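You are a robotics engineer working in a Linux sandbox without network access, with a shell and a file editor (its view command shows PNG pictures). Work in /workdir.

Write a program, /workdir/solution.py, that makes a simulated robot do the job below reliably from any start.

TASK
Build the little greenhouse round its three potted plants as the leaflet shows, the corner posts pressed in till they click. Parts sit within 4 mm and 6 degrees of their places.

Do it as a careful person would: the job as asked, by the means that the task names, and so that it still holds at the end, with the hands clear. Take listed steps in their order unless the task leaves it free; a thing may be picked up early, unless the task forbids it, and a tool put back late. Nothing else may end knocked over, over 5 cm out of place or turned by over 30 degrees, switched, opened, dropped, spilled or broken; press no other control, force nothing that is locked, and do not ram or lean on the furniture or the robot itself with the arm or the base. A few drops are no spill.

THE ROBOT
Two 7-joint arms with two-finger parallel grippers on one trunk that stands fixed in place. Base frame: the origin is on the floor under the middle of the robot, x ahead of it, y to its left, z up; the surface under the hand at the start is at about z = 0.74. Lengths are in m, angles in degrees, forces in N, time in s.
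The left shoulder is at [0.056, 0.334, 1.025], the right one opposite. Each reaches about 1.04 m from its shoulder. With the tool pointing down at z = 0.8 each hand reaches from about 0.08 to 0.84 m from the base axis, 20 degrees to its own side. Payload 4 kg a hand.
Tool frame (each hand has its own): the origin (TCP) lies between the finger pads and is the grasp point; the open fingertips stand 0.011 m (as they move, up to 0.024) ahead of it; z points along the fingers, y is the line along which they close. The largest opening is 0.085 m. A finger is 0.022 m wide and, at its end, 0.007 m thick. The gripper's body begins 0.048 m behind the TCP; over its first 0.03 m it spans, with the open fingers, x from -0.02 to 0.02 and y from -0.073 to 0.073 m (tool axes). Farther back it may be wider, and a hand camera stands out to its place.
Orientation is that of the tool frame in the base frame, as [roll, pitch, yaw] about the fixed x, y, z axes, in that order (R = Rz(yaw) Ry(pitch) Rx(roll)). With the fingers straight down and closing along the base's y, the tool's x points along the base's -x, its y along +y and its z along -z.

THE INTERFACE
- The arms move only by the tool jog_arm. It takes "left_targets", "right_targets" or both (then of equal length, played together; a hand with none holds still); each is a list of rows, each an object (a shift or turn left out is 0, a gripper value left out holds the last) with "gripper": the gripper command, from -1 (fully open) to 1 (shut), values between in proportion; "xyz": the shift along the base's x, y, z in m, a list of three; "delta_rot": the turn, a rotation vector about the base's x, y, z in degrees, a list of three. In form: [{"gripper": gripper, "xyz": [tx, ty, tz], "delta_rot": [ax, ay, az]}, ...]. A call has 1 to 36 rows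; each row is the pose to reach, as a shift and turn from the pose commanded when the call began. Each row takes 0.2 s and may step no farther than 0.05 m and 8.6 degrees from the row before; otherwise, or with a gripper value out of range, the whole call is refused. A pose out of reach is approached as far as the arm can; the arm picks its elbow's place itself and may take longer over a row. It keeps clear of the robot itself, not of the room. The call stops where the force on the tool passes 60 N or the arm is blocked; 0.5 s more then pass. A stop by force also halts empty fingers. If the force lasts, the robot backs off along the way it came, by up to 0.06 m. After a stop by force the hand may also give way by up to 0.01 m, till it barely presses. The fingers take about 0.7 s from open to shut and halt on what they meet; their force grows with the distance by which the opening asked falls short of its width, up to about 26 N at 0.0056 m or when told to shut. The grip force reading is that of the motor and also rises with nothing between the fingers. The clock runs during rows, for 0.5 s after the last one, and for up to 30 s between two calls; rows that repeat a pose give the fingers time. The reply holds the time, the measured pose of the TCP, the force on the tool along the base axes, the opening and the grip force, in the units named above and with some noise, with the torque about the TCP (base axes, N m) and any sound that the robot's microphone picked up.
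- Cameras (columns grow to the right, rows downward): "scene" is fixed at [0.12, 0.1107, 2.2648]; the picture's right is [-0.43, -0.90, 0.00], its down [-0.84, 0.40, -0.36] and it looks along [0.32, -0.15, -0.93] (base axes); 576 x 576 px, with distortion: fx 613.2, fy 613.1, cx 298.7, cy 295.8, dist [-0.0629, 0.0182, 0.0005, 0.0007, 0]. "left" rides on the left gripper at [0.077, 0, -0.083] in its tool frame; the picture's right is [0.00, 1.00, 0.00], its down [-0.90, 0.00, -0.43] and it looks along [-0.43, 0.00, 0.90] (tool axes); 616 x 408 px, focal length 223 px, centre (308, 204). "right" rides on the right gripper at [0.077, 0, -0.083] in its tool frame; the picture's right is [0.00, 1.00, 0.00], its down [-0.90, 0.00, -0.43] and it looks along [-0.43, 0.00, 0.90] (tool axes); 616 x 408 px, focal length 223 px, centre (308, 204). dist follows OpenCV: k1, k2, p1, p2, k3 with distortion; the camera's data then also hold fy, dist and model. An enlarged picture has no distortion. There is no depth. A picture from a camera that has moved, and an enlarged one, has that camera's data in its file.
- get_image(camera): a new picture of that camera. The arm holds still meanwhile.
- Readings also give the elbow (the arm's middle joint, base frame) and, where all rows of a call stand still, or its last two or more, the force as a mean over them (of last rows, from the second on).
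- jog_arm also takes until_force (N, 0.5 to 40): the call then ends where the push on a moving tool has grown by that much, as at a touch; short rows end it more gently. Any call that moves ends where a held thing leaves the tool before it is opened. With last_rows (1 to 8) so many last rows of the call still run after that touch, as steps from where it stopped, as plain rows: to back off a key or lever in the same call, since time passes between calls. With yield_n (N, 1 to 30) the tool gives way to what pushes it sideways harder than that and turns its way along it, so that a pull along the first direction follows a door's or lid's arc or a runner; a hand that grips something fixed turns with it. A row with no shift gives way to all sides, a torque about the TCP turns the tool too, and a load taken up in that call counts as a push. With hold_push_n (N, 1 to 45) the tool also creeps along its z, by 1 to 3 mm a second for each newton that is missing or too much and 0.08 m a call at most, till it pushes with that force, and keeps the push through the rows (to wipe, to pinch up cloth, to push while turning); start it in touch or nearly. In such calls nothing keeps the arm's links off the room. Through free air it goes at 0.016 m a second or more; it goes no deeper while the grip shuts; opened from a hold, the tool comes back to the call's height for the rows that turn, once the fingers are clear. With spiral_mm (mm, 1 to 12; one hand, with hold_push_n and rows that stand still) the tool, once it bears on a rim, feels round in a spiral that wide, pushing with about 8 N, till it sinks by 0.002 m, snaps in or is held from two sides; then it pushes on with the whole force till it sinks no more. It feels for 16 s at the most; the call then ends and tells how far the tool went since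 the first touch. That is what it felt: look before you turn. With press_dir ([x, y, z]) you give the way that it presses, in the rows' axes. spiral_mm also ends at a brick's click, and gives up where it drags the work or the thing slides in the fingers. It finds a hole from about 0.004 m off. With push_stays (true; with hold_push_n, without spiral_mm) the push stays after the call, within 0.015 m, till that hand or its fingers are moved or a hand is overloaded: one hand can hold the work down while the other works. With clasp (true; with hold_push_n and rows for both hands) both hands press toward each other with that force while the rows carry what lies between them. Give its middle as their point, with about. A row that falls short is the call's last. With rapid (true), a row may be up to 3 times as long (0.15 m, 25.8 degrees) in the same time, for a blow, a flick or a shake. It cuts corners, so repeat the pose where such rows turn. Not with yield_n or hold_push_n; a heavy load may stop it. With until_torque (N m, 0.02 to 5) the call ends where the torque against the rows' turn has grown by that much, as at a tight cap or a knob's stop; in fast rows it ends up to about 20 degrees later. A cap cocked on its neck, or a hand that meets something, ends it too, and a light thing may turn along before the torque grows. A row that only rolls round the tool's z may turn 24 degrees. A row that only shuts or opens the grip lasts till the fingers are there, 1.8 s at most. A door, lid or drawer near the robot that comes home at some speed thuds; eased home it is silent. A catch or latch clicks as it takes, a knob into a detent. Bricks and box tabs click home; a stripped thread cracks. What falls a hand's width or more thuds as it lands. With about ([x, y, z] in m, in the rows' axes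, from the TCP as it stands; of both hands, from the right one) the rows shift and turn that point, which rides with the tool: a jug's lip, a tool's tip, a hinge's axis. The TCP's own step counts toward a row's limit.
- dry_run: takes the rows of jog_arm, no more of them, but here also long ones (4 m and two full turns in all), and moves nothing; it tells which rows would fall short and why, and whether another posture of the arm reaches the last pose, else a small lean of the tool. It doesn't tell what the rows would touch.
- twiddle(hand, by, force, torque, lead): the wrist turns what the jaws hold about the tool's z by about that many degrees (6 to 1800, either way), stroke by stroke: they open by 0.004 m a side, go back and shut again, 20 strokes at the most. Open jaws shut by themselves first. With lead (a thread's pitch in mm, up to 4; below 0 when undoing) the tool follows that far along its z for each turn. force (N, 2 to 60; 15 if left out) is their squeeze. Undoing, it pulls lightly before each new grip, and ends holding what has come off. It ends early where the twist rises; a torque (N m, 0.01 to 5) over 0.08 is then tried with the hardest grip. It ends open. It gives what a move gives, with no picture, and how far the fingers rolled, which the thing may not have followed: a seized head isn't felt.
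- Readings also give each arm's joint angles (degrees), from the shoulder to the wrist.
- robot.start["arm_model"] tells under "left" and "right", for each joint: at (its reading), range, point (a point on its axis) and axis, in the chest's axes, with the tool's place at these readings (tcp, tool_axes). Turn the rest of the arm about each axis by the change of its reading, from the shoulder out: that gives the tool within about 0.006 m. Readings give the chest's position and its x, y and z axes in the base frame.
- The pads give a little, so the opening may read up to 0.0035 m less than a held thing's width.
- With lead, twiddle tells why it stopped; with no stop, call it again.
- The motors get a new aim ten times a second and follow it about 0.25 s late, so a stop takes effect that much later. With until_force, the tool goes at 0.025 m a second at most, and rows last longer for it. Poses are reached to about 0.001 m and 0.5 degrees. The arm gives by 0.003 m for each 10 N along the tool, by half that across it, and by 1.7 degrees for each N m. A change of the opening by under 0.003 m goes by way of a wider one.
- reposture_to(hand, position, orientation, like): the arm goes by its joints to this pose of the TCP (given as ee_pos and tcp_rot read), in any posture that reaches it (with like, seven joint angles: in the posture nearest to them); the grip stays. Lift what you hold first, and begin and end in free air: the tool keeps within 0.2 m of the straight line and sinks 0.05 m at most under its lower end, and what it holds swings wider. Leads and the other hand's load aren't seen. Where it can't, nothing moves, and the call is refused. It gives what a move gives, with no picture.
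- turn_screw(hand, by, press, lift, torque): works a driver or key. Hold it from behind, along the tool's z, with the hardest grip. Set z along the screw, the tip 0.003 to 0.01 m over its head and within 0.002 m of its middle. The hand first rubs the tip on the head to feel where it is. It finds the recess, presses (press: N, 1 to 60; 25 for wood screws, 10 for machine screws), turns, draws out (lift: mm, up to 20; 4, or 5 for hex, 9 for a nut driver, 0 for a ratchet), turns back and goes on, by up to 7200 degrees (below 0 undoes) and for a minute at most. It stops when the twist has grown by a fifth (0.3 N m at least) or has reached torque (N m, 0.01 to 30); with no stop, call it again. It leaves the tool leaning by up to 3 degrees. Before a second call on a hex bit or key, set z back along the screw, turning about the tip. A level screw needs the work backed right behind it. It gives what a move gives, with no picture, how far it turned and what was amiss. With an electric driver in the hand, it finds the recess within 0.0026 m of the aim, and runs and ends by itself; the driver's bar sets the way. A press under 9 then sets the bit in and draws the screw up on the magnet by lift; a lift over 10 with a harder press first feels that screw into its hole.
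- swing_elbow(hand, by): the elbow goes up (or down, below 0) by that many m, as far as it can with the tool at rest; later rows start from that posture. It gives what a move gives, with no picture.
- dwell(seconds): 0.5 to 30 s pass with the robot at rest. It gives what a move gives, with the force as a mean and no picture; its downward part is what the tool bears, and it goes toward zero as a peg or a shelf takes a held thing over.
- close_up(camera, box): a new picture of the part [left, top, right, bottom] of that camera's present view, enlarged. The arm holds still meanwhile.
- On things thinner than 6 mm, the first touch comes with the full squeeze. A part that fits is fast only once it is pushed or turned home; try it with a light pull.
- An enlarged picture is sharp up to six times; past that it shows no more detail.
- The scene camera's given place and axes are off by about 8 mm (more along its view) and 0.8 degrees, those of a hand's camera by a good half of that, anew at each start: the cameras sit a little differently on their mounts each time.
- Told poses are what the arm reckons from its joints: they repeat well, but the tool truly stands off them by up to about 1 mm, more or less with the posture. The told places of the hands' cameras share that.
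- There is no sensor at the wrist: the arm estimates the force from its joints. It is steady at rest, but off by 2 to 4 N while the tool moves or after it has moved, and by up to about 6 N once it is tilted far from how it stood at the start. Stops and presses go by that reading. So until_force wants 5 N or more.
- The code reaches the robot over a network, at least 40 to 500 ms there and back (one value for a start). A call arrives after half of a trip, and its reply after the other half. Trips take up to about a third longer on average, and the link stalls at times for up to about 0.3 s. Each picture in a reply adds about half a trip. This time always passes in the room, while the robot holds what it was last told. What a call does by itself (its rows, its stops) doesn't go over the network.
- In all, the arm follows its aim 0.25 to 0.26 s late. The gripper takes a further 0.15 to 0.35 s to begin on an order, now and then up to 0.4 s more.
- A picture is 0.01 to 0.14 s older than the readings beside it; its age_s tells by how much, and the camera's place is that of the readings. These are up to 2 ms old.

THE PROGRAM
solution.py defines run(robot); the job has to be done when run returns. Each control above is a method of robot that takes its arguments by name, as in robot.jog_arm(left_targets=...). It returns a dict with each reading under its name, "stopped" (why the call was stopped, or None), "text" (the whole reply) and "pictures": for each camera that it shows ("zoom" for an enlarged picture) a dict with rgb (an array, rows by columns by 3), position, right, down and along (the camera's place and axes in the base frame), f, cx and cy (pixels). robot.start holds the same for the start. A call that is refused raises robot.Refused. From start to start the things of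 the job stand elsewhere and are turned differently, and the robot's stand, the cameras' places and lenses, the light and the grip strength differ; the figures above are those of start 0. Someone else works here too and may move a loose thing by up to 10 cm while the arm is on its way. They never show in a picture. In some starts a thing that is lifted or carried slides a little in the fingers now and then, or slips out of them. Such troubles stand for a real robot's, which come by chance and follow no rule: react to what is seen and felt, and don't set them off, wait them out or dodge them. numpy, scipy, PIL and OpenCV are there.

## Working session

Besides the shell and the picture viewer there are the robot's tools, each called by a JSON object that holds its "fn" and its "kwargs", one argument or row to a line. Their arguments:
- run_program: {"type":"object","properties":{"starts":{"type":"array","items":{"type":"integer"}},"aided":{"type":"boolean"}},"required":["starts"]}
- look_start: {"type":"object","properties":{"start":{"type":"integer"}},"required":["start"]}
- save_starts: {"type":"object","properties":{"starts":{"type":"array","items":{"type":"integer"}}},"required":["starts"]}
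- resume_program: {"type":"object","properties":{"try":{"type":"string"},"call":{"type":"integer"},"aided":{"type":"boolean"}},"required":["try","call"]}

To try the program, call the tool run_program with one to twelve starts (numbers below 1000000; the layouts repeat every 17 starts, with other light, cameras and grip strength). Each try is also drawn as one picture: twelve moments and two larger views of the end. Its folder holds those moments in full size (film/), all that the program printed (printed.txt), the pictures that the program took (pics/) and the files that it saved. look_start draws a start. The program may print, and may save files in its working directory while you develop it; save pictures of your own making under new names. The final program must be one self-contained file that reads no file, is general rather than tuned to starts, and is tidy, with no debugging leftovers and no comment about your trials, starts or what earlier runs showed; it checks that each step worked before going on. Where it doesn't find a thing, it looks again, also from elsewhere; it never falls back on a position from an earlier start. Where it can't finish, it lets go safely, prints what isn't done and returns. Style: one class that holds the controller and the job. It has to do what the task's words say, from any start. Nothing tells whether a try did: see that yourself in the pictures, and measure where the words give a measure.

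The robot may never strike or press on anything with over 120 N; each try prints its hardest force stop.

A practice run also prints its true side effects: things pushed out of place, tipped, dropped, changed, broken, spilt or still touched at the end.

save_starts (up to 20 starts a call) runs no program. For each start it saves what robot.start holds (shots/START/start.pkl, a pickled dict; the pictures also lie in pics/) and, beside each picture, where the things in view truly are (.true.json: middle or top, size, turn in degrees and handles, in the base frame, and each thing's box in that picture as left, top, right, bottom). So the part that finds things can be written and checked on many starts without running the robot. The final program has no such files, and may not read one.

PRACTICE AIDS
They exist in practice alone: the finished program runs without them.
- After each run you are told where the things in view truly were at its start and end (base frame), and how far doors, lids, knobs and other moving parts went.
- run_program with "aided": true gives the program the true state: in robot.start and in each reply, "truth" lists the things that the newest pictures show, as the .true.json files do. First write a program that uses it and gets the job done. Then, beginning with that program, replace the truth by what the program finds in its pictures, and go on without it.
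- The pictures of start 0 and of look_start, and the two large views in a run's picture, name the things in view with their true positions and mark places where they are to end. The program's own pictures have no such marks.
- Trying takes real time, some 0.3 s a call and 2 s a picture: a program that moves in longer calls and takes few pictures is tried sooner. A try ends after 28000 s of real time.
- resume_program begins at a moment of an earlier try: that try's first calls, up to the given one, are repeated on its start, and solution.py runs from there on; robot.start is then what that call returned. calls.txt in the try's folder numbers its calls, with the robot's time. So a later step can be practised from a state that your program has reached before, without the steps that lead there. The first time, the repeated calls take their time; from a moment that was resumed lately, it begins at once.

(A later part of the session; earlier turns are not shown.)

```bash
cd /workdir && cat src/e_job.py
```

```text
# ---------------------------------------------------------------- the job

OTHER = {"left": "right", "right": "left"}
SIDE = {"left": 1, "right": -1}
NEAREST_WALL = -0.48               # the y of the wall on the right is taken to be this till it is seen
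STATIONS = [("left", 0.44, 0.15, 28), ("left", 0.44, 0.44, 28), ("left", 0.62, 0.32, 15),    # the camera's x and y, the lean
            ("right", 0.62, -0.42, 15), ("right", 0.62, -0.06, 15), ("right", 0.47, -0.28, 20)]
DETOURS = [(0, 0), (0.04, 0.07), (0.02, -0.05)]    # shifts of the stations, to look from elsewhere
WOOD, SLATE = np.array([135.0, 116.0, 83.0]), np.array([121.0, 124.0, 129.0])
HOVER = shift(z=-0.1)              # from a grip to where the hand begins its approach
ASIDE = 0.03                       # how far beside that it first looks at the part
SLIDE = 0.02                       # how far a part may slide down in the fingers unnoticed
HOPELESS = 40                      # the cost from which a way of doing something is not tried
DETOUR_COST = 12                   # the cost of laying a part down on its way
PATIENCE = 6                       # how many setbacks one seat may have


class Setback(Exception):
    """A step did not work out; the message says how."""


class Greenhouse:
    def __init__(self, robot):
        self.robot = robot
        self.reading = robot.start
        self.shapes = make_shapes()
        self.table = 0.74
        self.seats = leaflet()
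        self.parts = []
        self.base = None
        self.surveys = 0
        self.sounds = ""
        self.attempts = []
        self.fall = None
        self.hands = {}
        for name in ("left", "right"):
            picture, tool = robot.start["pictures"][name], self.tool(name)
            axes = Rotation.from_matrix(np.c_[picture["right"], picture["down"], picture["along"]]).as_matrix()
            height, width = picture["rgb"].shape[:2]
            self.hands[name] = Record(arm=make_arm(robot.start, name), goal=tool, gap=0.085, load=None, watching=False,
                                      mount=inverse(tool) @ pose(picture["position"], axes), gain=np.ones(3),
                                      focal=picture["f"], centre=np.array([picture["cx"], picture["cy"]]),
                                      size=np.array([width, height]))
        self.set_wall(NEAREST_WALL)

    def set_wall(self, wall):
        """Tells the arms where the wall is, where they park, and where the other one then is."""
        self.wall = wall
        for hand, spot in (("left", (0.33, 0.6, 1.08)), ("right", (0.42, wall + 0.2, 1.08))):
            state = self.hands[hand]
            state.arm.wall, state.parked = wall, upright_tool(spot)
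            self.hands[OTHER[hand]].arm.other = links(*elbow_up(state.arm, state.parked)[1:], state.parked)

    # ------------------------------------------------------------ moving

    def tool(self, hand):
        angles = self.reading[hand + "_tcp_rot"]
        return pose(self.reading[hand + "_ee_pos"], Rotation.from_euler("xyz", angles, degrees=True).as_matrix())

    def joints(self, hand):
        return np.radians(self.reading[hand + "_joint angles"])

    def gap(self, hand):
        return self.reading[hand + "_finger_gap"]

    def jog(self, hand, rows, gap=None, **options):
        """Plays poses as rows, with the fingers going to the gap. Says whether the call was stopped."""
        state = self.hands[hand]
        state.gap = state.gap if gap is None else gap
        while rows:
            far = [np.linalg.norm(offset(state.goal, row)[3:]) > 160 * DEG for row in rows[:36]]
            count = far.index(True) if True in far else len(far)
            targets = [{"xyz": (row - state.goal)[:3, 3].tolist(), "gripper": float(1 - 2 * state.gap / 0.085),
                        "delta_rot": (rotvec(row[:3, :3] @ state.goal[:3, :3].T) / DEG).tolist()} for row in rows[:count]]
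            self.reading = self.robot.jog_arm(**{hand + "_targets": targets}, **options)
            self.sounds += "".join(line for line in self.reading["text"].splitlines() if line.startswith("heard"))
            state.goal, rows = rows[count - 1], rows[count:]
            if self.reading["stopped"] or "out of reach" in self.reading["text"]:
                state.goal = self.tool(hand)
                return True
        return False

    def move(self, hand, *targets, gap=None, stride=0.045, **options):
        """Goes through poses in straight lines, pausing at each corner."""
        rows, start = [], self.hands[hand].goal
        for target in targets:
            rows += rows[-1:] + path(start, target, stride)
            start = target
        return self.jog(hand, rows, gap, **options)

    def feel(self, hand, target, stride):
        """Goes toward a pose till the tool meets something, and says whether it did.

        The force is only an estimate, so a stop counts when it comes again at the same place.
        """
        for _ in range(4):
            before = self.tool(hand)
            if not self.move(hand, target, stride=stride, until_force=8):
                return False
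            if close(before, self.tool(hand), 2.5 * MM, 2):
                break
        return True

    def hand_points(self, hand):
        """Points on the gripper and its load, in the tool frame."""
        state = self.hands[hand]
        points = gripper_model(round(max(self.gap(hand), state.gap), 3)).skin
        if state.load:
            points = np.vstack([points, carry(state.hold, self.shapes[state.load.kind].corners)])
        return points

    def skyline(self, start, end, without=None):
        """The height of the tallest thing near the way between two places."""
        way = np.linspace(start[:2, 3], end[:2, 3], 12)
        tops = [self.table + (0.08 if len(self.parts) > len(self.seats) else 0.14)]
        for part in self.parts:
            corners = carry(part.pose, self.shapes[part.kind].corners)
            if part is not without and np.linalg.norm(corners[:, None, :2] - way, axis=2).min() < 0.14:
                tops.append(corners[:, 2].max())
        return max(tops)

    def rehearse(self, hand, rows):
        """How the arm would follow these rows.

        Tells whether its elbow stays up and off the wall, whether it also ends at ease, and how near
        it comes to the other arm.
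        """
        other = OTHER[hand]
        tool, points, _ = forward(self.hands[other].arm, self.joints(other))
        there, joints, safe, room = links(points[3], points[5], tool), self.joints(hand), True, np.inf
        fold = max(131 * DEG, joints[3] + 2 * DEG)    # folded further, the arm swings its elbow out
        for row in rows:
            joints, points, miss = follow(self.hands[hand].arm, joints, row)
            safe &= miss < 2 * MM and abs(joints).max() < 170 * DEG and joints[3] < fold
            safe &= points[3, 1] > self.wall + 0.1 and points[3, 2] > 1.08
            room = min(room, apart(links(points[3], points[5], row), there))
        shoulder, *_, bend, roll = joints / DEG
        easy = safe and swivel(points) < 40 and abs(shoulder) < 105 and 12 < bend < 112 and abs(roll) < 160
        return Record(safe=safe, easy=easy, room=room)

    def make_room(self, hand, rows):
        """Parks the other arm if these rows would come near it."""
        other = self.hands[OTHER[hand]]
        if self.rehearse(hand, rows).room < (0.18 if other.watching else 0.25) and not other.load:
            if not close(other.goal, other.parked, 0.01, 5):
                self.travel(OTHER[hand], other.parked)

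    def travel(self, hand, target, gap=None, then=None):
        """Goes to a pose through free air, over everything on the way, with the other arm well clear.

        The arm arrives in a posture from which it can go on to the pose then.
        """
        state = self.hands[hand]
        start, points, state.watching = state.goal, self.hand_points(hand), False
        roll = state.arm.way * self.joints(hand)[6] / DEG
        hang = max(-(points @ row[2, :3]).min() for row in [start] + path(start, target, 1.0, roll))
        hang += SLIDE if state.load else 0
        height = self.skyline(start, target, state.load) + 0.02 + hang
        up, over = (shift(z=max(0, height - place[2, 3])) @ place for place in (start, target))
        rising = path(start, up, 0.04) if up[2, 3] > start[2, 3] + MM else []
        sinking = [over] + path(over, target, 0.04) if over[2, 3] > target[2, 3] + MM else []
        rows = rising + rising[-1:] + path(up, over, 0.048, roll) + sinking
        later = [] if then is None else path(target, then, 0.04)
        if not self.rehearse(hand, rows + later).easy:
            sideways = SIDE[hand] * np.clip(SIDE[hand] * (start + target)[1, 3] / 2, 0.12, 0.33)
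            between = upright_tool((0.5, max(sideways, self.wall + 0.22), 0), swing_and_yaw(target)[1], 5)
            between[2, 3] = max(self.skyline(between, target, state.load) + 0.02 + hang, height) + 0.07
            there = rising + rising[-1:] + path(up, between, 0.048, roll)
            onward = path(between, over, 0.048) + sinking
            rows = there + onward
            if not self.rehearse(hand, rows + later).easy:
                self.go(hand, there if self.rehearse(hand, there).safe else rising, target)
                self.reposture(hand, between)
                rows = onward
                if not self.rehearse(hand, rows + later).safe:
                    self.make_room(hand, rows)
                    self.reposture(hand, shift(z=0.06) @ over)
                    rows = path(state.goal, target, 0.04)
        self.go(hand, rows, target, gap, later)

    def paced(self, hand, rows):
        """These rows with more between them where a joint would have to hurry: the elbow would swing out."""
        state, joints, slower = self.hands[hand], self.joints(hand), []
        for last, row in zip([state.goal, *rows], rows):
            before, joints = joints, follow(state.arm, joints, row)[0]
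            count = 1 + int(np.abs(joints - before).max() / (10 * DEG))
            slower += [nudge(last, offset(last, row) * k / count) for k in range(1, count)] + [row]
        return slower

    def go(self, hand, rows, target, gap=None, later=()):
        if target is not self.hands[hand].parked and rows:
            self.make_room(hand, [*rows, *later])
        if self.jog(hand, self.paced(hand, rows), gap):
            raise Setback("it slipped out of the fingers" if self.hands[hand].load and not self.holding(hand)
                          else f"the {hand} arm was stopped on its way")

    def reposture(self, hand, target):
        """Goes to a pose by the joints, so that the elbow comes straight up."""
        state = self.hands[hand]
        with suppress(self.robot.Refused):
            self.reading = self.robot.reposture_to(
                hand=hand, position=target[:3, 3].tolist(), like=elbow_up(state.arm, target)[0].tolist(),
                orientation=Rotation.from_matrix(target[:3, :3]).as_euler("xyz", degrees=True).tolist())
        state.goal = self.tool(hand)
        if not close(state.goal, target, 0.005, 2):
            raise Setback(f"the {hand} arm could not change its posture")

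    # ------------------------------------------------------------ looking

    def look(self, hand, points, margin=0.015, lenience=0.45):
        """An enlarged picture from a hand's camera that shows these points.

        lenience is how much an edge counts in it that has not the part's colour, as in shade or glare.
        """
        state = self.hands[hand]
        self.jog(hand, [state.goal])    # lets the arm settle
        tool = state.goal = self.tool(hand)
        view = Record(hand=hand, tool=tool, camera=tool @ state.mount, focal=state.focal, centre=state.centre, lenience=lenience,
                      gap=self.gap(hand), gripper=(bulk(gripper_solids(self.gap(hand))[:7]), tool))
        rim = np.concatenate([points + margin * way for way in np.vstack([np.eye(3), -np.eye(3)])])
        pixels = np.clip(project(view, rim), 0, state.size)
        low, high = pixels.min(axis=0), pixels.max(axis=0)
        half = state.size / 2 * np.clip(((high - low) / state.size).max(), 1 / 6, 1)
        middle = np.clip((low + high) / 2, half, state.size - half)
        box = np.rint(np.r_[middle - half, middle + half]).astype(int).tolist()
        picture = self.robot.close_up(camera=hand, box=box)["pictures"]["zoom"]
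        view.focal, view.centre, view.rgb = picture["f"], np.array([picture["cx"], picture["cy"]]), picture["rgb"]
        return self.develop(view)

    def develop(self, view):
        """Brings a picture up to date with its camera's calibration and white balance."""
        state = self.hands[view.hand]
        view.camera = view.tool @ state.mount
        view.image = cv2.GaussianBlur((view.rgb * state.gain).astype(np.float32), (0, 0), 0.7)
        view.clear = np.ones(view.rgb.shape[:2], np.uint8)
        for corners in gripper_solids(view.gap)[:7]:
            outline = project(view, carry(view.tool, np.array(corners) * MM))
            cv2.fillConvexPoly(view.clear, cv2.convexHull(outline.astype(np.int32)), 0)
        return view

    def look_at(self, hand, part, margin=0.015):
        return self.look(hand, carry(part.pose, self.shapes[part.kind].corners), margin)

    def view_from(self, hand, point, yaw, lean, away):
        """Brings the camera to face a point, with the hand turned about so, as far as the arm allows."""
        state, options = self.hands[hand], []
        for turned, leaned in product(range(-120, 121, 15), range(0, 51, 5)):
            tool = upright_tool((0, 0, 0), turned, leaned)
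            tool = pose(point - carry(tool @ state.mount, (0, 0, away))) @ tool
            options.append((3 * strain(state.arm, tool, 120) + ((turned - yaw) / 20) ** 2 + ((leaned - lean) / 8) ** 2, tool))
        self.travel(hand, min(options, key=lambda option: option[0])[1], gap=0.085)

    def look_round(self, spot, points, margin, away, lenience):
        """Pictures of these points from three sides of a spot."""
        hand, views = "left" if spot[1] > self.base.pose[1, 3] - 0.1 else "right", []
        for yaw, lean in ((0, 50), (-70, 50), (-70, 0)):
            self.view_from(hand, spot, yaw * SIDE[hand], lean, away)
            views.append(self.look(hand, points, margin, lenience))
        return views

    def watch(self, hand):
        """Brings a free hand to where its camera sees the greenhouse from the side."""
        if not self.hands[hand].watching:
            spot = (0.42, self.base.pose[1, 3] + 0.31 * SIDE[hand], self.table + 0.29)
            self.travel(hand, upright_tool(spot, 110 * SIDE[hand], -35), gap=0.085)
            self.hands[hand].watching = True

    def find_wall(self):
        """Finds where the wooden table ends at the wall."""
        self.travel("right", upright_tool((0.55, NEAREST_WALL + 0.22, self.table + 0.32), 0, 25), gap=0.085)
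< truncated lines 271-503 >
...next transfer that brings one of these parts toward a site: straight there, or to where it is handier."""
        best, limit = None, 2 * HOPELESS
        for part in parts:
            direct = self.transfer(part, part.pose, site, min(limit, HOPELESS))
            if direct:
                best, limit, direct.final = direct, direct.cost, True
        for part in parts:
            for stage in self.stages(part) if limit > DETOUR_COST and part.kind not in WALL_PANES else []:
                first = self.transfer(part, part.pose, stage, min(limit - DETOUR_COST, HOPELESS))
                second = first and self.transfer(part, stage, site, min(limit - DETOUR_COST - first.cost, HOPELESS - 5))
                if second:
                    best, limit, first.final = first, DETOUR_COST + first.cost + second.cost, False
        return best

    def plan(self, seat):
        """The next transfer toward filling a seat. A part that has fallen onto the base goes first."""
        loose, site = self.loose(seat), self.seat_pose(seat)
        if not loose:
            raise Setback("it was not found")
        on_base = [part for part in loose for there in [inverse(self.base.pose) @ part.pose]
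                   if (np.abs(carry(there, self.shapes[part.kind].corners)[:, :2]) < (0.125, 0.08)).all(axis=1).any()]
        best = self.route(on_base, site) or self.route(loose, site)
        if not best:
            raise Setback("no hand can take it to its place")
        return best

    # ------------------------------------------------------------ taking and placing

    def measure(self, part, views, sigma, yaws=(0,)):
        """Brings a part's pose up to date from close pictures."""
        fits = [self.fit(part, part.pose @ turn("z", yaw), views, sigma) for yaw in yaws]
        fit = max(fits, key=lambda fit: fit.agreement)
        if fit.quality < 0.35:
            raise Setback("it is not where it was expected")
        part.pose = fit.pose

    def examine(self, part):
        """Settles from close by which way round a part lies, and forgets it if it is not there."""
        corners = self.shapes[part.kind].corners
        middle = pose((corners.min(axis=0) + corners.max(axis=0)) / 2)
        spot = pose((part.pose @ middle)[:3, 3])
        away = 0.12 + 1.3 * (self.skyline(spot, spot) - self.table)
        views = self.look_round(spot[:3, 3], carry(part.pose, corners), 0.03, away, 0.45)
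        guesses = [part.pose @ middle @ turn(*other) @ inverse(middle) for other in [("x", 0), *KINDS[part.kind].alike]]
        sigma = spread(4, 5, 5, 4, 3, 15 if part.kind == "post" else 3)
        fit = max((self.fit(part, guess, views, sigma) for guess in guesses), key=lambda fit: fit.agreement)
        part.pose, part.examined = fit.pose, True
        if fit.quality < 0.5:
            self.parts = [other for other in self.parts if other is not part]

    def beside(self, hand, tool):
        """A pose a little to one side of this one, the easier for the arm."""
        return min((tool @ shift(y=way * ASIDE) for way in (1, -1)), key=lambda side: strain(self.hands[hand].arm, side))

    def reach_for(self, hand, part, way):
        """Finds a loose part from close by and brings the open fingers round it."""
        state, grasp = self.hands[hand], way.swing @ way.grasp
        self.travel(hand, self.beside(hand, part.pose @ grasp @ HOVER), way.gap, then=part.pose @ grasp)
        first = self.look_at(hand, part, 0.025)
        self.measure(part, [first], own_axes(part.pose, spread(4, 4, 3, 1.5, 1.5, 8 if part.kind == "post" else 3)),
                     range(-30, 46, 15) if part.kind == "post" else (0,))
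        self.move(hand, part.pose @ grasp @ HOVER, part.pose @ grasp @ shift(z=-0.065))
        if self.feel(hand, part.pose @ grasp, 0.005):
            if not close(state.goal, part.pose @ grasp, 4 * MM, 3):
                raise Setback("the fingers met something on their way to it")
            grasp = inverse(part.pose) @ shift(z=MM) @ state.goal
        second, sigma = self.look_at(hand, part), spread(1.5, 1.5, 1.5, 1, 1, 2)
        seen_first = part.pose
        self.measure(part, [second], sigma)
        if close(seen_first, part.pose, 2.5 * MM, 5):
            with suppress(Setback):
                self.measure(part, [first, second], sigma)
        self.move(hand, part.pose @ grasp, stride=0.005)

    def take(self, hand, part, way):
        """Grips a loose part and lifts it. If the opening is not its width, it is askew, jammed or not alone."""
        state, width, skew = self.hands[hand], KINDS[part.kind].grip[1] * MM, tilt(way.swing) * DEG
        self.reach_for(hand, part, way)
        self.jog(hand, [state.goal], gap=0)
        state.load, state.origin, self.sounds = part, part.pose @ way.swing, ""
        state.hold, gripped = centred(inverse(self.tool(hand)) @ state.origin, part.kind), state.goal
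        if -2.4 < (self.gap(hand) - width) / MM < 1.2 + 20 * np.tan(skew):
            stopped = self.move(hand, shift(z=0.03 + 0.07 * np.sin(skew)) @ gripped, stride=0.006)
            if not stopped and -2.4 < (self.gap(hand) - width) / MM < 1.2:
                return
        if self.holding(hand):
            self.feel(hand, gripped, 0.005)
            self.jog(hand, [state.goal] * 2, gap=way.gap)
            state.load = None
        raise Setback("it did not come up cleanly in the fingers")

    def measure_hold(self, views):
        """Finds how the part lies in the fingers, in which it may have slid or turned."""
        state, part = self.hands[views[0].hand], self.hands[views[0].hand].load
        if not self.holding(views[0].hand):
            raise Setback("it slipped out of the fingers")
        pivot = shift(z=KINDS[part.kind].grip[0] * MM)
        shape, guess = merge([(self.shapes[part.kind], inverse(pivot))]), part.pose @ pivot
        play, swing = KINDS[part.kind].play
        sigma = np.hypot(own_axes(state.hold, spread(play, 0.4, play, 0.4, swing, 0.4)),
                         own_axes(guess, spread(0, 0, 2.5, *((1.5, 1.5, 3) if part.kind == "roof pane" else (0, 0, 0)))))
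        fit = likeliest([fit_pose(shape, shift(z=-slide * MM) @ guess, views, sigma, [views[0].gripper, *self.bodies(part)])
                         for slide in (0, 5, 10, 15, 20, 25, -6)])
        if fit.quality < 0.35:
            raise Setback("it has shifted in the fingers")
        part.pose = fit.pose @ inverse(pivot)
        state.hold = inverse(views[0].tool) @ part.pose

    def sight(self, hand, seat, points):
        """Pictures of points at a seat, and the motion from where the seat is thought to be to where they show it."""
        views = [self.look(name, points, 0.03) for name in (hand, OTHER[hand])[:1 + (seat.kind in EDGE_ON)]]
        support = next(other for other in self.parts if other.kind == seat.on)
        fixed = [support] + [other for other in self.parts if other.placed and other.kind == "post" and seat.on == "base"]
        site = merge([(self.shapes[other.kind], inverse(support.pose) @ other.pose) for other in fixed])
        seen = []
        for view, sigma in zip(views, (spread(1, 1, 0.7, 0.15, 0.15, 0.3), spread(2, 2, 2, 0.15, 0.15, 0.3))):
            fit = fit_pose(site, support.pose, [view], sigma, [views[0].gripper, *self.bodies(*fixed)])
            seen.append(fit.pose if fit.quality > 0.3 else support.pose)
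            view.camera = seen[0] @ inverse(seen[-1]) @ view.camera    # so that both cameras agree on the seat
        return views, seen[0] @ inverse(support.pose)

    def aim(self, hand, seat, place):
        """Looks at the part in the hand and at its seat. Gives the tool's pose that brings them together."""
        state, part = self.hands[hand], self.hands[hand].load
        part.pose, corners = state.goal @ state.hold, self.shapes[part.kind].corners
        views, error = self.sight(hand, seat, np.vstack([carry(part.pose, corners), carry(place, corners)]))
        part.pose = views[0].tool @ state.hold
        self.measure_hold(views)
        return error @ place @ inverse(state.hold)

    def press(self, hand, home, kind):
        """Lowers the part in the hand into its seat. Says whether it went home."""
        entry = KINDS[kind].entry
        for force in (8, 16, 26) if kind == "post" else (8, 13):
            self.move(hand, shift(z=-(force + 4) * MM) @ home, stride=0.0025, until_force=force)
            short = (self.tool(hand) - home)[2, 3] / MM
            done = "snap" in self.sounds if kind == "post" else short < 3.5
            if done or (force > 8 and short > 0.65 * entry):
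                break
        return done

    def relieve(self, hand):
        """Takes the downward push off the tool."""
        goal = self.hands[hand].goal
        if (self.tool(hand) - goal)[2, 3] > 0.5 * MM:
            self.move(hand, shift(z=(self.tool(hand) - goal)[2, 3]) @ goal)

    def put(self, hand, seat, place):
        """Carries the part in the hand to its seat and sets it in."""
        state, above = self.hands[hand], shift(z=(KINDS[seat.kind].entry + 8) * MM)
        home = place @ inverse(state.hold)
        self.travel(hand, shift(z=SLIDE) @ above @ home, then=home)
        if seat.kind in EDGE_ON:
            self.watch(OTHER[hand])
        for _ in range(3):
            for _ in range(3):
                home, before = self.aim(hand, seat, place), state.goal
                self.move(hand, above @ home)
                if close(before, state.goal, 1.5 * MM, 1):
                    break
            if self.press(hand, home, seat.kind):
                return self.relieve(hand)
            place = shift(*(self.tool(hand) - home)[:2, 3]) @ place    # a chamfer pushes it toward its seat
            self.move(hand, above @ home, stride=0.01)
        raise Setback("it did not go into its seat")

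    def set_down(self, hand, place):
        """Lowers the part in the hand at a place till it rests, and lets go."""
        part, there = self.hands[hand].load, place @ inverse(self.hands[hand].hold)
        self.travel(hand, shift(z=0.02 + SLIDE) @ there, then=there)
        self.feel(hand, shift(z=-0.015) @ there, 0.0025)
        self.relieve(hand)
        self.release(hand)
        part.pose = place

    def release(self, hand):
        """Opens the fingers and takes them up and away."""
        state, part = self.hands[hand], self.hands[hand].load
        self.jog(hand, [state.goal] * 2, gap=KINDS[part.kind].grip[3] * MM)
        part.pose, state.load = self.tool(hand) @ state.hold, None
        self.move(hand, shift(z=0.06) @ state.goal, stride=0.012)

    def inspect(self, hand, seat, part, place):
        """Checks that a part which has been let go sits in its place, and no higher."""
        self.move(hand, self.beside(hand, self.hands[hand].goal @ shift(z=-0.03)))
        part.pose, corners = place, self.shapes[part.kind].corners
        views, error = self.sight(hand, seat, carry(place, corners))
        place, middle = error @ place, pose(corners.mean(axis=0))
        fit = likeliest([self.fit(part, shift(z=rise * MM) @ place, views, spread(2, 2, 2, 2, 2, 2)) for rise in (0, 7)])
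        part.pose = fit.pose
        if fit.quality < 0.35 or not close(place @ middle, fit.pose @ middle, 4 * MM, 5):
            raise Setback("it does not sit right")

    # ------------------------------------------------------------ the job

    def advance(self, seat):
        """Makes the next transfer toward filling a seat."""
        for part in self.loose(seat):
            doubtful = part.kind == "cap" or (self.fall and tilt(part.pose) > 20)    # from afar their sides look alike
            if doubtful and not part.examined:
                self.examine(part)
        plan = self.plan(seat)
        self.attempts.append(plan)
        hand, part = plan.hand, plan.part
        part.pose = plan.start
        self.take(hand, part, plan.way)
        if not plan.final:
            return self.set_down(hand, plan.end)
        self.put(hand, seat, plan.end)
        self.release(hand)
        if part.kind != "post":    # a post has clicked
            self.inspect(hand, seat, part, plan.end)
        self.settle(seat, part, plan.end)

    def settle(self, seat, part, place):
        part.pose, part.placed, seat.part, self.attempts = place, True, part, []

    def holding(self, hand):
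        return self.hands[hand].load is not None and self.gap(hand) > 0.5 * MM

    def put_away(self, hand):
        """Sets down what a hand holds: where it came from, else on the free table; failing that, lowers it where it is."""
        state, part = self.hands[hand], self.hands[hand].load
        part.pose = state.goal @ state.hold
        for place in [state.origin, *self.stages(part)][:3]:
            with suppress(Setback):
                if self.holding(hand):
                    self.set_down(hand, place)
        if self.holding(hand):
            self.feel(hand, shift(z=self.table - state.goal[2, 3]) @ state.goal, 0.005)
            self.relieve(hand)

    def recover(self, seat):
        """After a setback: puts away what a hand still holds and brings both hands up, empty."""
        for hand, state in self.hands.items():
            if self.holding(hand):
                self.put_away(hand)
            if state.load:
                part, spot = state.load, np.r_[state.goal[:2, 3], self.table]
                self.release(hand)
                site = self.seat_pose(seat)
                if part.kind == "post" and "snap" in self.sounds and np.linalg.norm((part.pose - site)[:2, 3]) < 0.03:
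                    self.settle(seat, part, site)    # it fell into its socket and clicked
                else:
                    self.fall = Record(kind=part.kind, spot=spot, site=site)
            if state.goal[2, 3] < self.table + 0.2:
                self.move(hand, state.goal @ shift(z=-0.07), stride=0.012)

    def build(self):
        """Fills the seats in the leaflet's order, looking over the table anew after each setback."""
        surveyed = False
        for seat in self.seats:
            setbacks = 0
            while not seat.part and setbacks < PATIENCE:
                try:
                    if not surveyed:
                        self.survey()
                        surveyed = True
                    self.advance(seat)
                except (Setback, self.robot.Refused) as setback:
                    print(f"{seat.name}: {setback}")
                    setbacks, surveyed = setbacks + 1, False
                    with suppress(self.robot.Refused):
                        self.recover(seat)
            if not seat.part:
                break
        for hand, state in self.hands.items():
            with suppress(Setback, self.robot.Refused):
                self.travel(hand, state.parked)
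        undone = [seat.name for seat in self.seats if not seat.part]
        print("Not done: " + ", ".join(undone) if undone else "The greenhouse is built.")


def run(robot):
    Greenhouse(robot).build()
```

```bash
cd /workdir && sed -n 268,506p src/e_job.py
```

```text
    def find_wall(self):
        """Finds where the wooden table ends at the wall."""
        self.travel("right", upright_tool((0.55, NEAREST_WALL + 0.22, self.table + 0.32), 0, 25), gap=0.085)
        ys = np.arange(-0.72, -0.38, 0.005)
        points = np.array(block(np.linspace(0.6, 0.85, 20), ys, [self.table]))
        view = self.look("right", points)
        colours = sample(view.image, project(view, points).reshape(-1, len(ys), 2))
        warmth = np.percentile((colours[..., 0] - colours[..., 2]) / (colours.sum(axis=-1) + 12), 75, axis=0)
        self.set_wall(ys[np.argmax(warmth > (warmth.min() + warmth.max()) / 2)])

    def overviews(self):
        """Pictures of the whole table, each time from other places than the last."""
        dx, dy = DETOURS[self.surveys % len(DETOURS)]
        self.surveys += 1
        views = []
        for hand, x, y, lean in STATIONS:
            y, tool = max(y + dy, self.wall + 0.19), upright_tool((0, 0, 0), 0, lean)
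            self.travel(hand, pose((x + dx, y, self.table + 0.42) - (tool @ self.hands[hand].mount)[:3, 3]) @ tool, gap=0.085)
            for near, far, top in ((0.31, 0.62, 0), (0.57, 0.81, 0.11)):
                views.append(self.look(hand, np.array([(near, y, self.table), (far, y, self.table + top)]), 0, 0))
        return views

    def balance(self, views, points, reference):
        """Sets each camera's white balance so that the median colour at these points becomes the reference."""
        for hand, state in self.hands.items():
            colours = [sample(view.rgb, pixels[None])[0][in_picture(view, pixels)]
                       for view in views if view.hand == hand for pixels in [project(view, points)]]
            state.gain = reference / np.maximum(np.median(np.vstack(colours), axis=0), 1)
        for view in views:
            self.develop(view)

    def calibrate(self):
        """Solves for both cameras' mounts and the base's pose from pictures of the base."""
        views, names, shape = [], list(self.hands), self.shapes["base"]
        for hand, inward in (("right", 1), ("left", -1)):
            for yaw, lean in ((90 * inward, 45), (45 * inward, 5), (0, 25), (-60 * inward, 30)):
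                self.view_from(hand, self.base.pose[:3, 3], yaw, lean, 0.25)
                views.append(self.look_at(hand, self.base, 0.025))
        self.balance(views, carry(self.base.pose, np.array(block(range(-80, 81, 10), (-45, 45), [0])) * MM), SLATE)
        sightings = []
        for view in views:
            fit = fit_pose(shape, self.base.pose, [view], spread(7, 7, 10, 0.6, 0.6, 1.5))
            if fit.quality > 0.5:
                found = fit.matches[0]
                good = (found.weight > 0.1) & (np.abs(found.offset) < 1.2)
                sightings.append((view, found.points[good], project(view, carry(fit.pose, found.points[good]))))
        if any(sum(view.hand == name for view, _, _ in sightings) < 3 for name in names):
            raise Setback("the cameras could not be calibrated on the base")
        sigma = np.r_[np.tile(spread(8, 8, 12, 1, 1, 1), 2), spread(20, 20, 10, 0.05, 0.05, 5)]

        def misses(steps):
            steps = steps.reshape(3, 6)
            parts = [steps.ravel() / sigma]
            for view, points, pixels in sightings:
                camera = view.tool @ nudge(self.hands[view.hand].mount, steps[names.index(view.hand)])
                trial = Record(camera=camera, focal=view.focal, centre=view.centre)
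                parts.append((project(trial, carry(nudge(self.base.pose, steps[2]), points)) - pixels).ravel()
                             * 3 / np.sqrt(len(points)))
            return np.concatenate(parts)
        steps = least_squares(misses, np.zeros(18), x_scale=sigma).x.reshape(3, 6)
        for name, step in zip(names, steps):
            self.hands[name].mount = nudge(self.hands[name].mount, step)
        self.base.pose = nudge(self.base.pose, steps[2])
        self.table = self.base.pose[2, 3] - 0.022

    # ------------------------------------------------------------ finding

    def bodies(self, *without):
        return [(self.shapes[part.kind].body, part.pose) for part in self.parts
                if not any(part is other for other in without)]

    def fit(self, part, guess, views, sigma):
        """Fits a part's model near a guess; a pot's turn about its own axis cannot be seen and is kept."""
        sigma = sigma * (1, 1, 1, 1, 1, 0.01 if part.kind == "pot" else 1)
        shape = self.shapes[part.kind]
        showing = [view for view in views if in_picture(view, project(view, carry(guess, shape.corners))).mean() > 0.2]
        return fit_pose(shape, guess, showing or views, sigma, self.bodies(part))

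    def candidates(self, kind, views, count, hints, fallen):
        """Fits of a kind's model wherever its colour suggests one, and at the hints; the best first."""
        shape, fits = self.shapes[kind], []
        colours = [shape.colour[0]] + ["bright white"] * (fallen and shape.colour[0] == "white")
        maps = [colour_maps(views, colour) for colour in colours]
        strays = tumble(shape, maps[-1], self.fall.spot, 6) if fallen else []
        rests = [(shift(z=self.table + height * MM - carry(turned, shape.corners)[:, 2].min()) @ turned, yaws)
                 for turned, height, yaws in KINDS[kind].rests]
        for guess in [*propose(shape, rests, maps[0], count + 4), *hints, *strays]:
            sigma = own_axes(guess, spread(4, 4, 4, 2, 2, 10 if kind in ("pot", "post") else 3))
            sigma[0] = max(sigma[0], np.ptp(shape.corners[:, 0]) / 25)
            fit = self.fit(Record(kind=kind), guess, views, sigma)
            inside, outside = (carry(fit.pose, points) for points in probes(shape, guess))
            contrast = max(colour_at(one, inside) - colour_at(one, outside) for one in maps)
            if self.base and not -0.24 < (fit.pose - self.base.pose)[0, 3] < 0.18:    # the table's edge, or the leaflet
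                fit.quality *= 0.5
            if contrast > 0.12:
                fits.append((fit.quality ** 3 * contrast, fit))
        return [fit for _, fit in sorted(fits, key=lambda entry: -entry[0])]

    def seek(self, kind, views, count, least, hints=(), fallen=False):
        """Finds up to so many further parts of a kind that fit at least so well."""
        shape = self.shapes[kind]
        sockets = [part for part in self.parts if fallen and part.placed and part.kind in ("base", "frame")]
        for fit in self.candidates(kind, views, count, hints, fallen):
            points = carry(fit.pose, shape.points)
            overlap = any((distance(body, carry(inverse(place), points)) < -0.5 * MM).mean() > 0.05
                          for body, place in self.bodies(*sockets))
            twin = any(np.linalg.norm((points - carry(part.pose, shape.points)).mean(axis=0)) < 0.03
                       for part in self.parts if part.kind == kind)
            if count and fit.quality > least and not overlap and not twin:
                self.parts.append(Record(kind=kind, pose=fit.pose, placed=False, plant=None, examined=False))
                count -= 1

    def find_base(self):
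        """Finds the base and calibrates the cameras on it. Gives the pictures of the table."""
        self.parts, self.base = [], None
        self.find_wall()
        views = self.overviews()
        self.balance(views, np.array(block(np.linspace(0.45, 0.8, 20), np.linspace(-0.5, 0.5, 50), [self.table])), WOOD)
        self.seek("base", views, 1, 0.3)
        if not self.parts:
            raise Setback("the base was not found")
        self.base = self.parts[0]
        self.base.pose = pose(self.base.pose[:3, 3]) @ turn("z", heading(self.base.pose) % 180 - 180)
        self.calibrate()
        self.base.placed = True
        return views

    def survey(self):
        """Finds all parts that are still loose."""
        views = self.overviews() if self.base and self.base.placed else self.find_base()
        fallen = self.fall and any(seat.kind == self.fall.kind and not seat.part for seat in self.seats) and self.fall.kind
        if fallen:
            views += self.look_round(self.fall.spot, self.fall.spot[None], 0.17, 0.38, 0)
        last_seen, self.parts = self.parts, [part for part in self.parts if part.placed]
        for view in views:
            self.develop(view)
        for (rank, least), kind in product(enumerate((0.62, 0.45, 0.3)), KINDS):
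            missing = sum(seat.kind == kind for seat in self.seats) - sum(part.kind == kind for part in self.parts)
            hints = [part.pose for part in last_seen if part.kind == kind and not part.placed]
            if kind == fallen:    # it may have dropped into its seat, askew
                hints += [self.fall.site @ turn("x", i) @ turn("y", j) for i, j in product((0, -12, 12), repeat=2)]
            if missing > 0:
                self.seek(kind, views, missing, least + 0.1 * (kind == fallen), hints, kind == fallen and rank > 0)
            for view, part in product(views, self.parts):
                if part.kind == kind != "base":
                    cover(view, self.shapes[kind], part.pose)
        self.name_plants([self.develop(view) for view in views])

    def name_plants(self, views):
        """Tells the loose pots apart by the colour of their plants."""
        pots = [part for part in self.parts if part.kind == "pot" and not part.placed]
        names = [seat.plant for seat in self.seats if seat.plant and not seat.part]
        crown = np.array(lathe([(3, 56), (6, 55), (9, 53), (11, 52)], count=12)) * MM
        for pot in pots:
            pixels = [project(view, carry(pot.pose, crown)) for view in views]
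            colours = np.vstack([sample(view.image, at[None])[0][in_picture(view, at) & (sample(view.clear, at[None])[0] > 0)]
                                 for view, at in zip(views, pixels)])
            pot.shade = colours.sum(axis=0) / max(colours.sum(), 1)
        order = min(permutations(names, len(pots)),
                    key=lambda order: sum(np.sum((pot.shade - PLANTS[name]) ** 2) for pot, name in zip(pots, order)))
        for pot, name in zip(pots, order):
            pot.plant = name

    # ------------------------------------------------------------ planning

    def seat_pose(self, seat):
        return next(part.pose for part in self.parts if part.kind == seat.on) @ seat.place

    def crowding(self, tool, gap, part, place):
        """How near the gripper comes to anything with the part at this place: 0 when well clear."""
        opened, shut, lacks = gripper_model(gap), gripper_model(KINDS[part.kind].grip[1] * MM), []
        points = carry(tool, opened.skin)
        fingers = opened.skin[:, 2] > -0.02
        floor = carry(place, self.shapes[part.kind].corners)[:, 2].min()
        if part.kind in WALL_PANES and tilt(place) % 170 > 10:    # a finger may go under its edge
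            floor = min(floor, self.table + 0.007)
        lacks += [floor + 2 * MM - points[fingers, 2].min(), self.wall + 0.015 - points[:, 1].min(),
                  0.4 * (self.table + 0.025 - points[~fingers, 2].min()),    # the boards and their pegs
                  0.2 * ((points @ (1, 0, -0.3)).max() + 0.3 * self.table - self.base.pose[0, 3] - 0.17)]    # the leaflet
        for other in self.parts:
            shape, there = self.shapes[other.kind], place if other is part else other.pose
            checks = [(opened, back, 1.5 if other is part else 6) for back in (0, 0.04)] + [(shut, 0, 2)] * (other is not part)
            for model, back, margin in checks:
                between = inverse(there) @ tool @ shift(z=-back)
                lacks.append(margin * MM - min(clearance(shape.body, shape.corners, carry(between, model.skin)),
                                               clearance(model.body, model.skin, carry(inverse(between), shape.skin))))
        return (max(0, *lacks) / (1.2 * MM)) ** 2

    def easiest(self, hand, grasp, gap, part, place, limit):
        """Of the turns that leave a part the same, the one in which it is handled best there; with its cost."""
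        arm, best, options = self.hands[hand].arm, (limit, None), []
        for twin in twins(part.kind):
            tool = place @ twin @ grasp
            cost = max(strain(arm, there) for there in (tool, tool @ HOVER, shift(z=0.13) @ tool))
            lean, yaw = tilt(tool @ DOWN), swing_and_yaw(tool)[1]
            options.append((cost + (lean / 45) ** 2 + (lean / 55) ** 6 + (yaw / 150) ** 2, twin))
        for cost, twin in sorted(options, key=lambda option: option[0]):
            if cost < best[0]:
                cost += self.crowding(place @ twin @ grasp, gap, part, place @ twin)
                best = min(best, (cost, twin), key=lambda option: option[0])
        return best

    def transfer(self, part, start, end, limit):
        """The easiest way, under a limit of cost, to bring a part from one pose to another; else None."""
        best, leave_gap = None, KINDS[part.kind].grip[3] * MM
        for way, hand in product(ways(part.kind, bool(tilt(start) > 10)), self.hands):
            failures = sum(tried.hand == hand and close(tried.way.swing @ tried.way.grasp, way.swing @ way.grasp, 0.015, 14)
                           for tried in self.attempts)
            cost = way.cost + (5 * max(0, failures - 1) if way.swing is LEVEL else 12 * failures)
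            take, from_twin = self.easiest(hand, way.swing @ way.grasp, way.gap, part, start, limit - cost)
            if from_twin is not None:
                leave, twin = self.easiest(hand, way.grasp, leave_gap, part, end, limit - cost - take)
                if twin is not None:
                    limit = cost + take + leave
                    best = Record(cost=limit, part=part, hand=hand, way=way, start=start @ from_twin, end=end @ twin)
        return best

    def stages(self, part):
        """Poses on the free table before the base in which a part can be laid down as it lies now."""
        shape = self.shapes[part.kind]
        for side, yaw in product((0, 0.05, -0.05, 0.1, -0.1), range(0, 360, 45)):
            turned = turn("z", yaw) @ pose(rotation=part.pose[:3, :3])
            corners = carry(turned, shape.corners)
            middle = (corners.min(axis=0) + corners.max(axis=0)) / 2
            place = self.base.pose[:3, 3] + (-0.15, side, 0) - middle
            place[2] = self.table - corners[:, 2].min()
            points = carry(pose(place) @ turned, shape.skin)
            inside = (np.abs(carry(inverse(self.base.pose), points)[:, :2] - (0, -0.15)) < (0.155, 0.07)).all()
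            if inside and all(distance(body, carry(inverse(there), points)).min() > 0.015 for body, there in self.bodies(part)):
                yield pose(place) @ turned

    def loose(self, seat):
        return [part for part in self.parts if part.kind == seat.kind and part.plant == seat.plant and not part.placed]

    def route(self, parts, site):
        """The next transfer that brings one of these parts toward a site: straight there, or to where it is handier."""
        best, limit = None, 2 * HOPELESS
        for part in parts:
            direct = self.transfer(part, part.pose, site, min(limit, HOPELESS))
```

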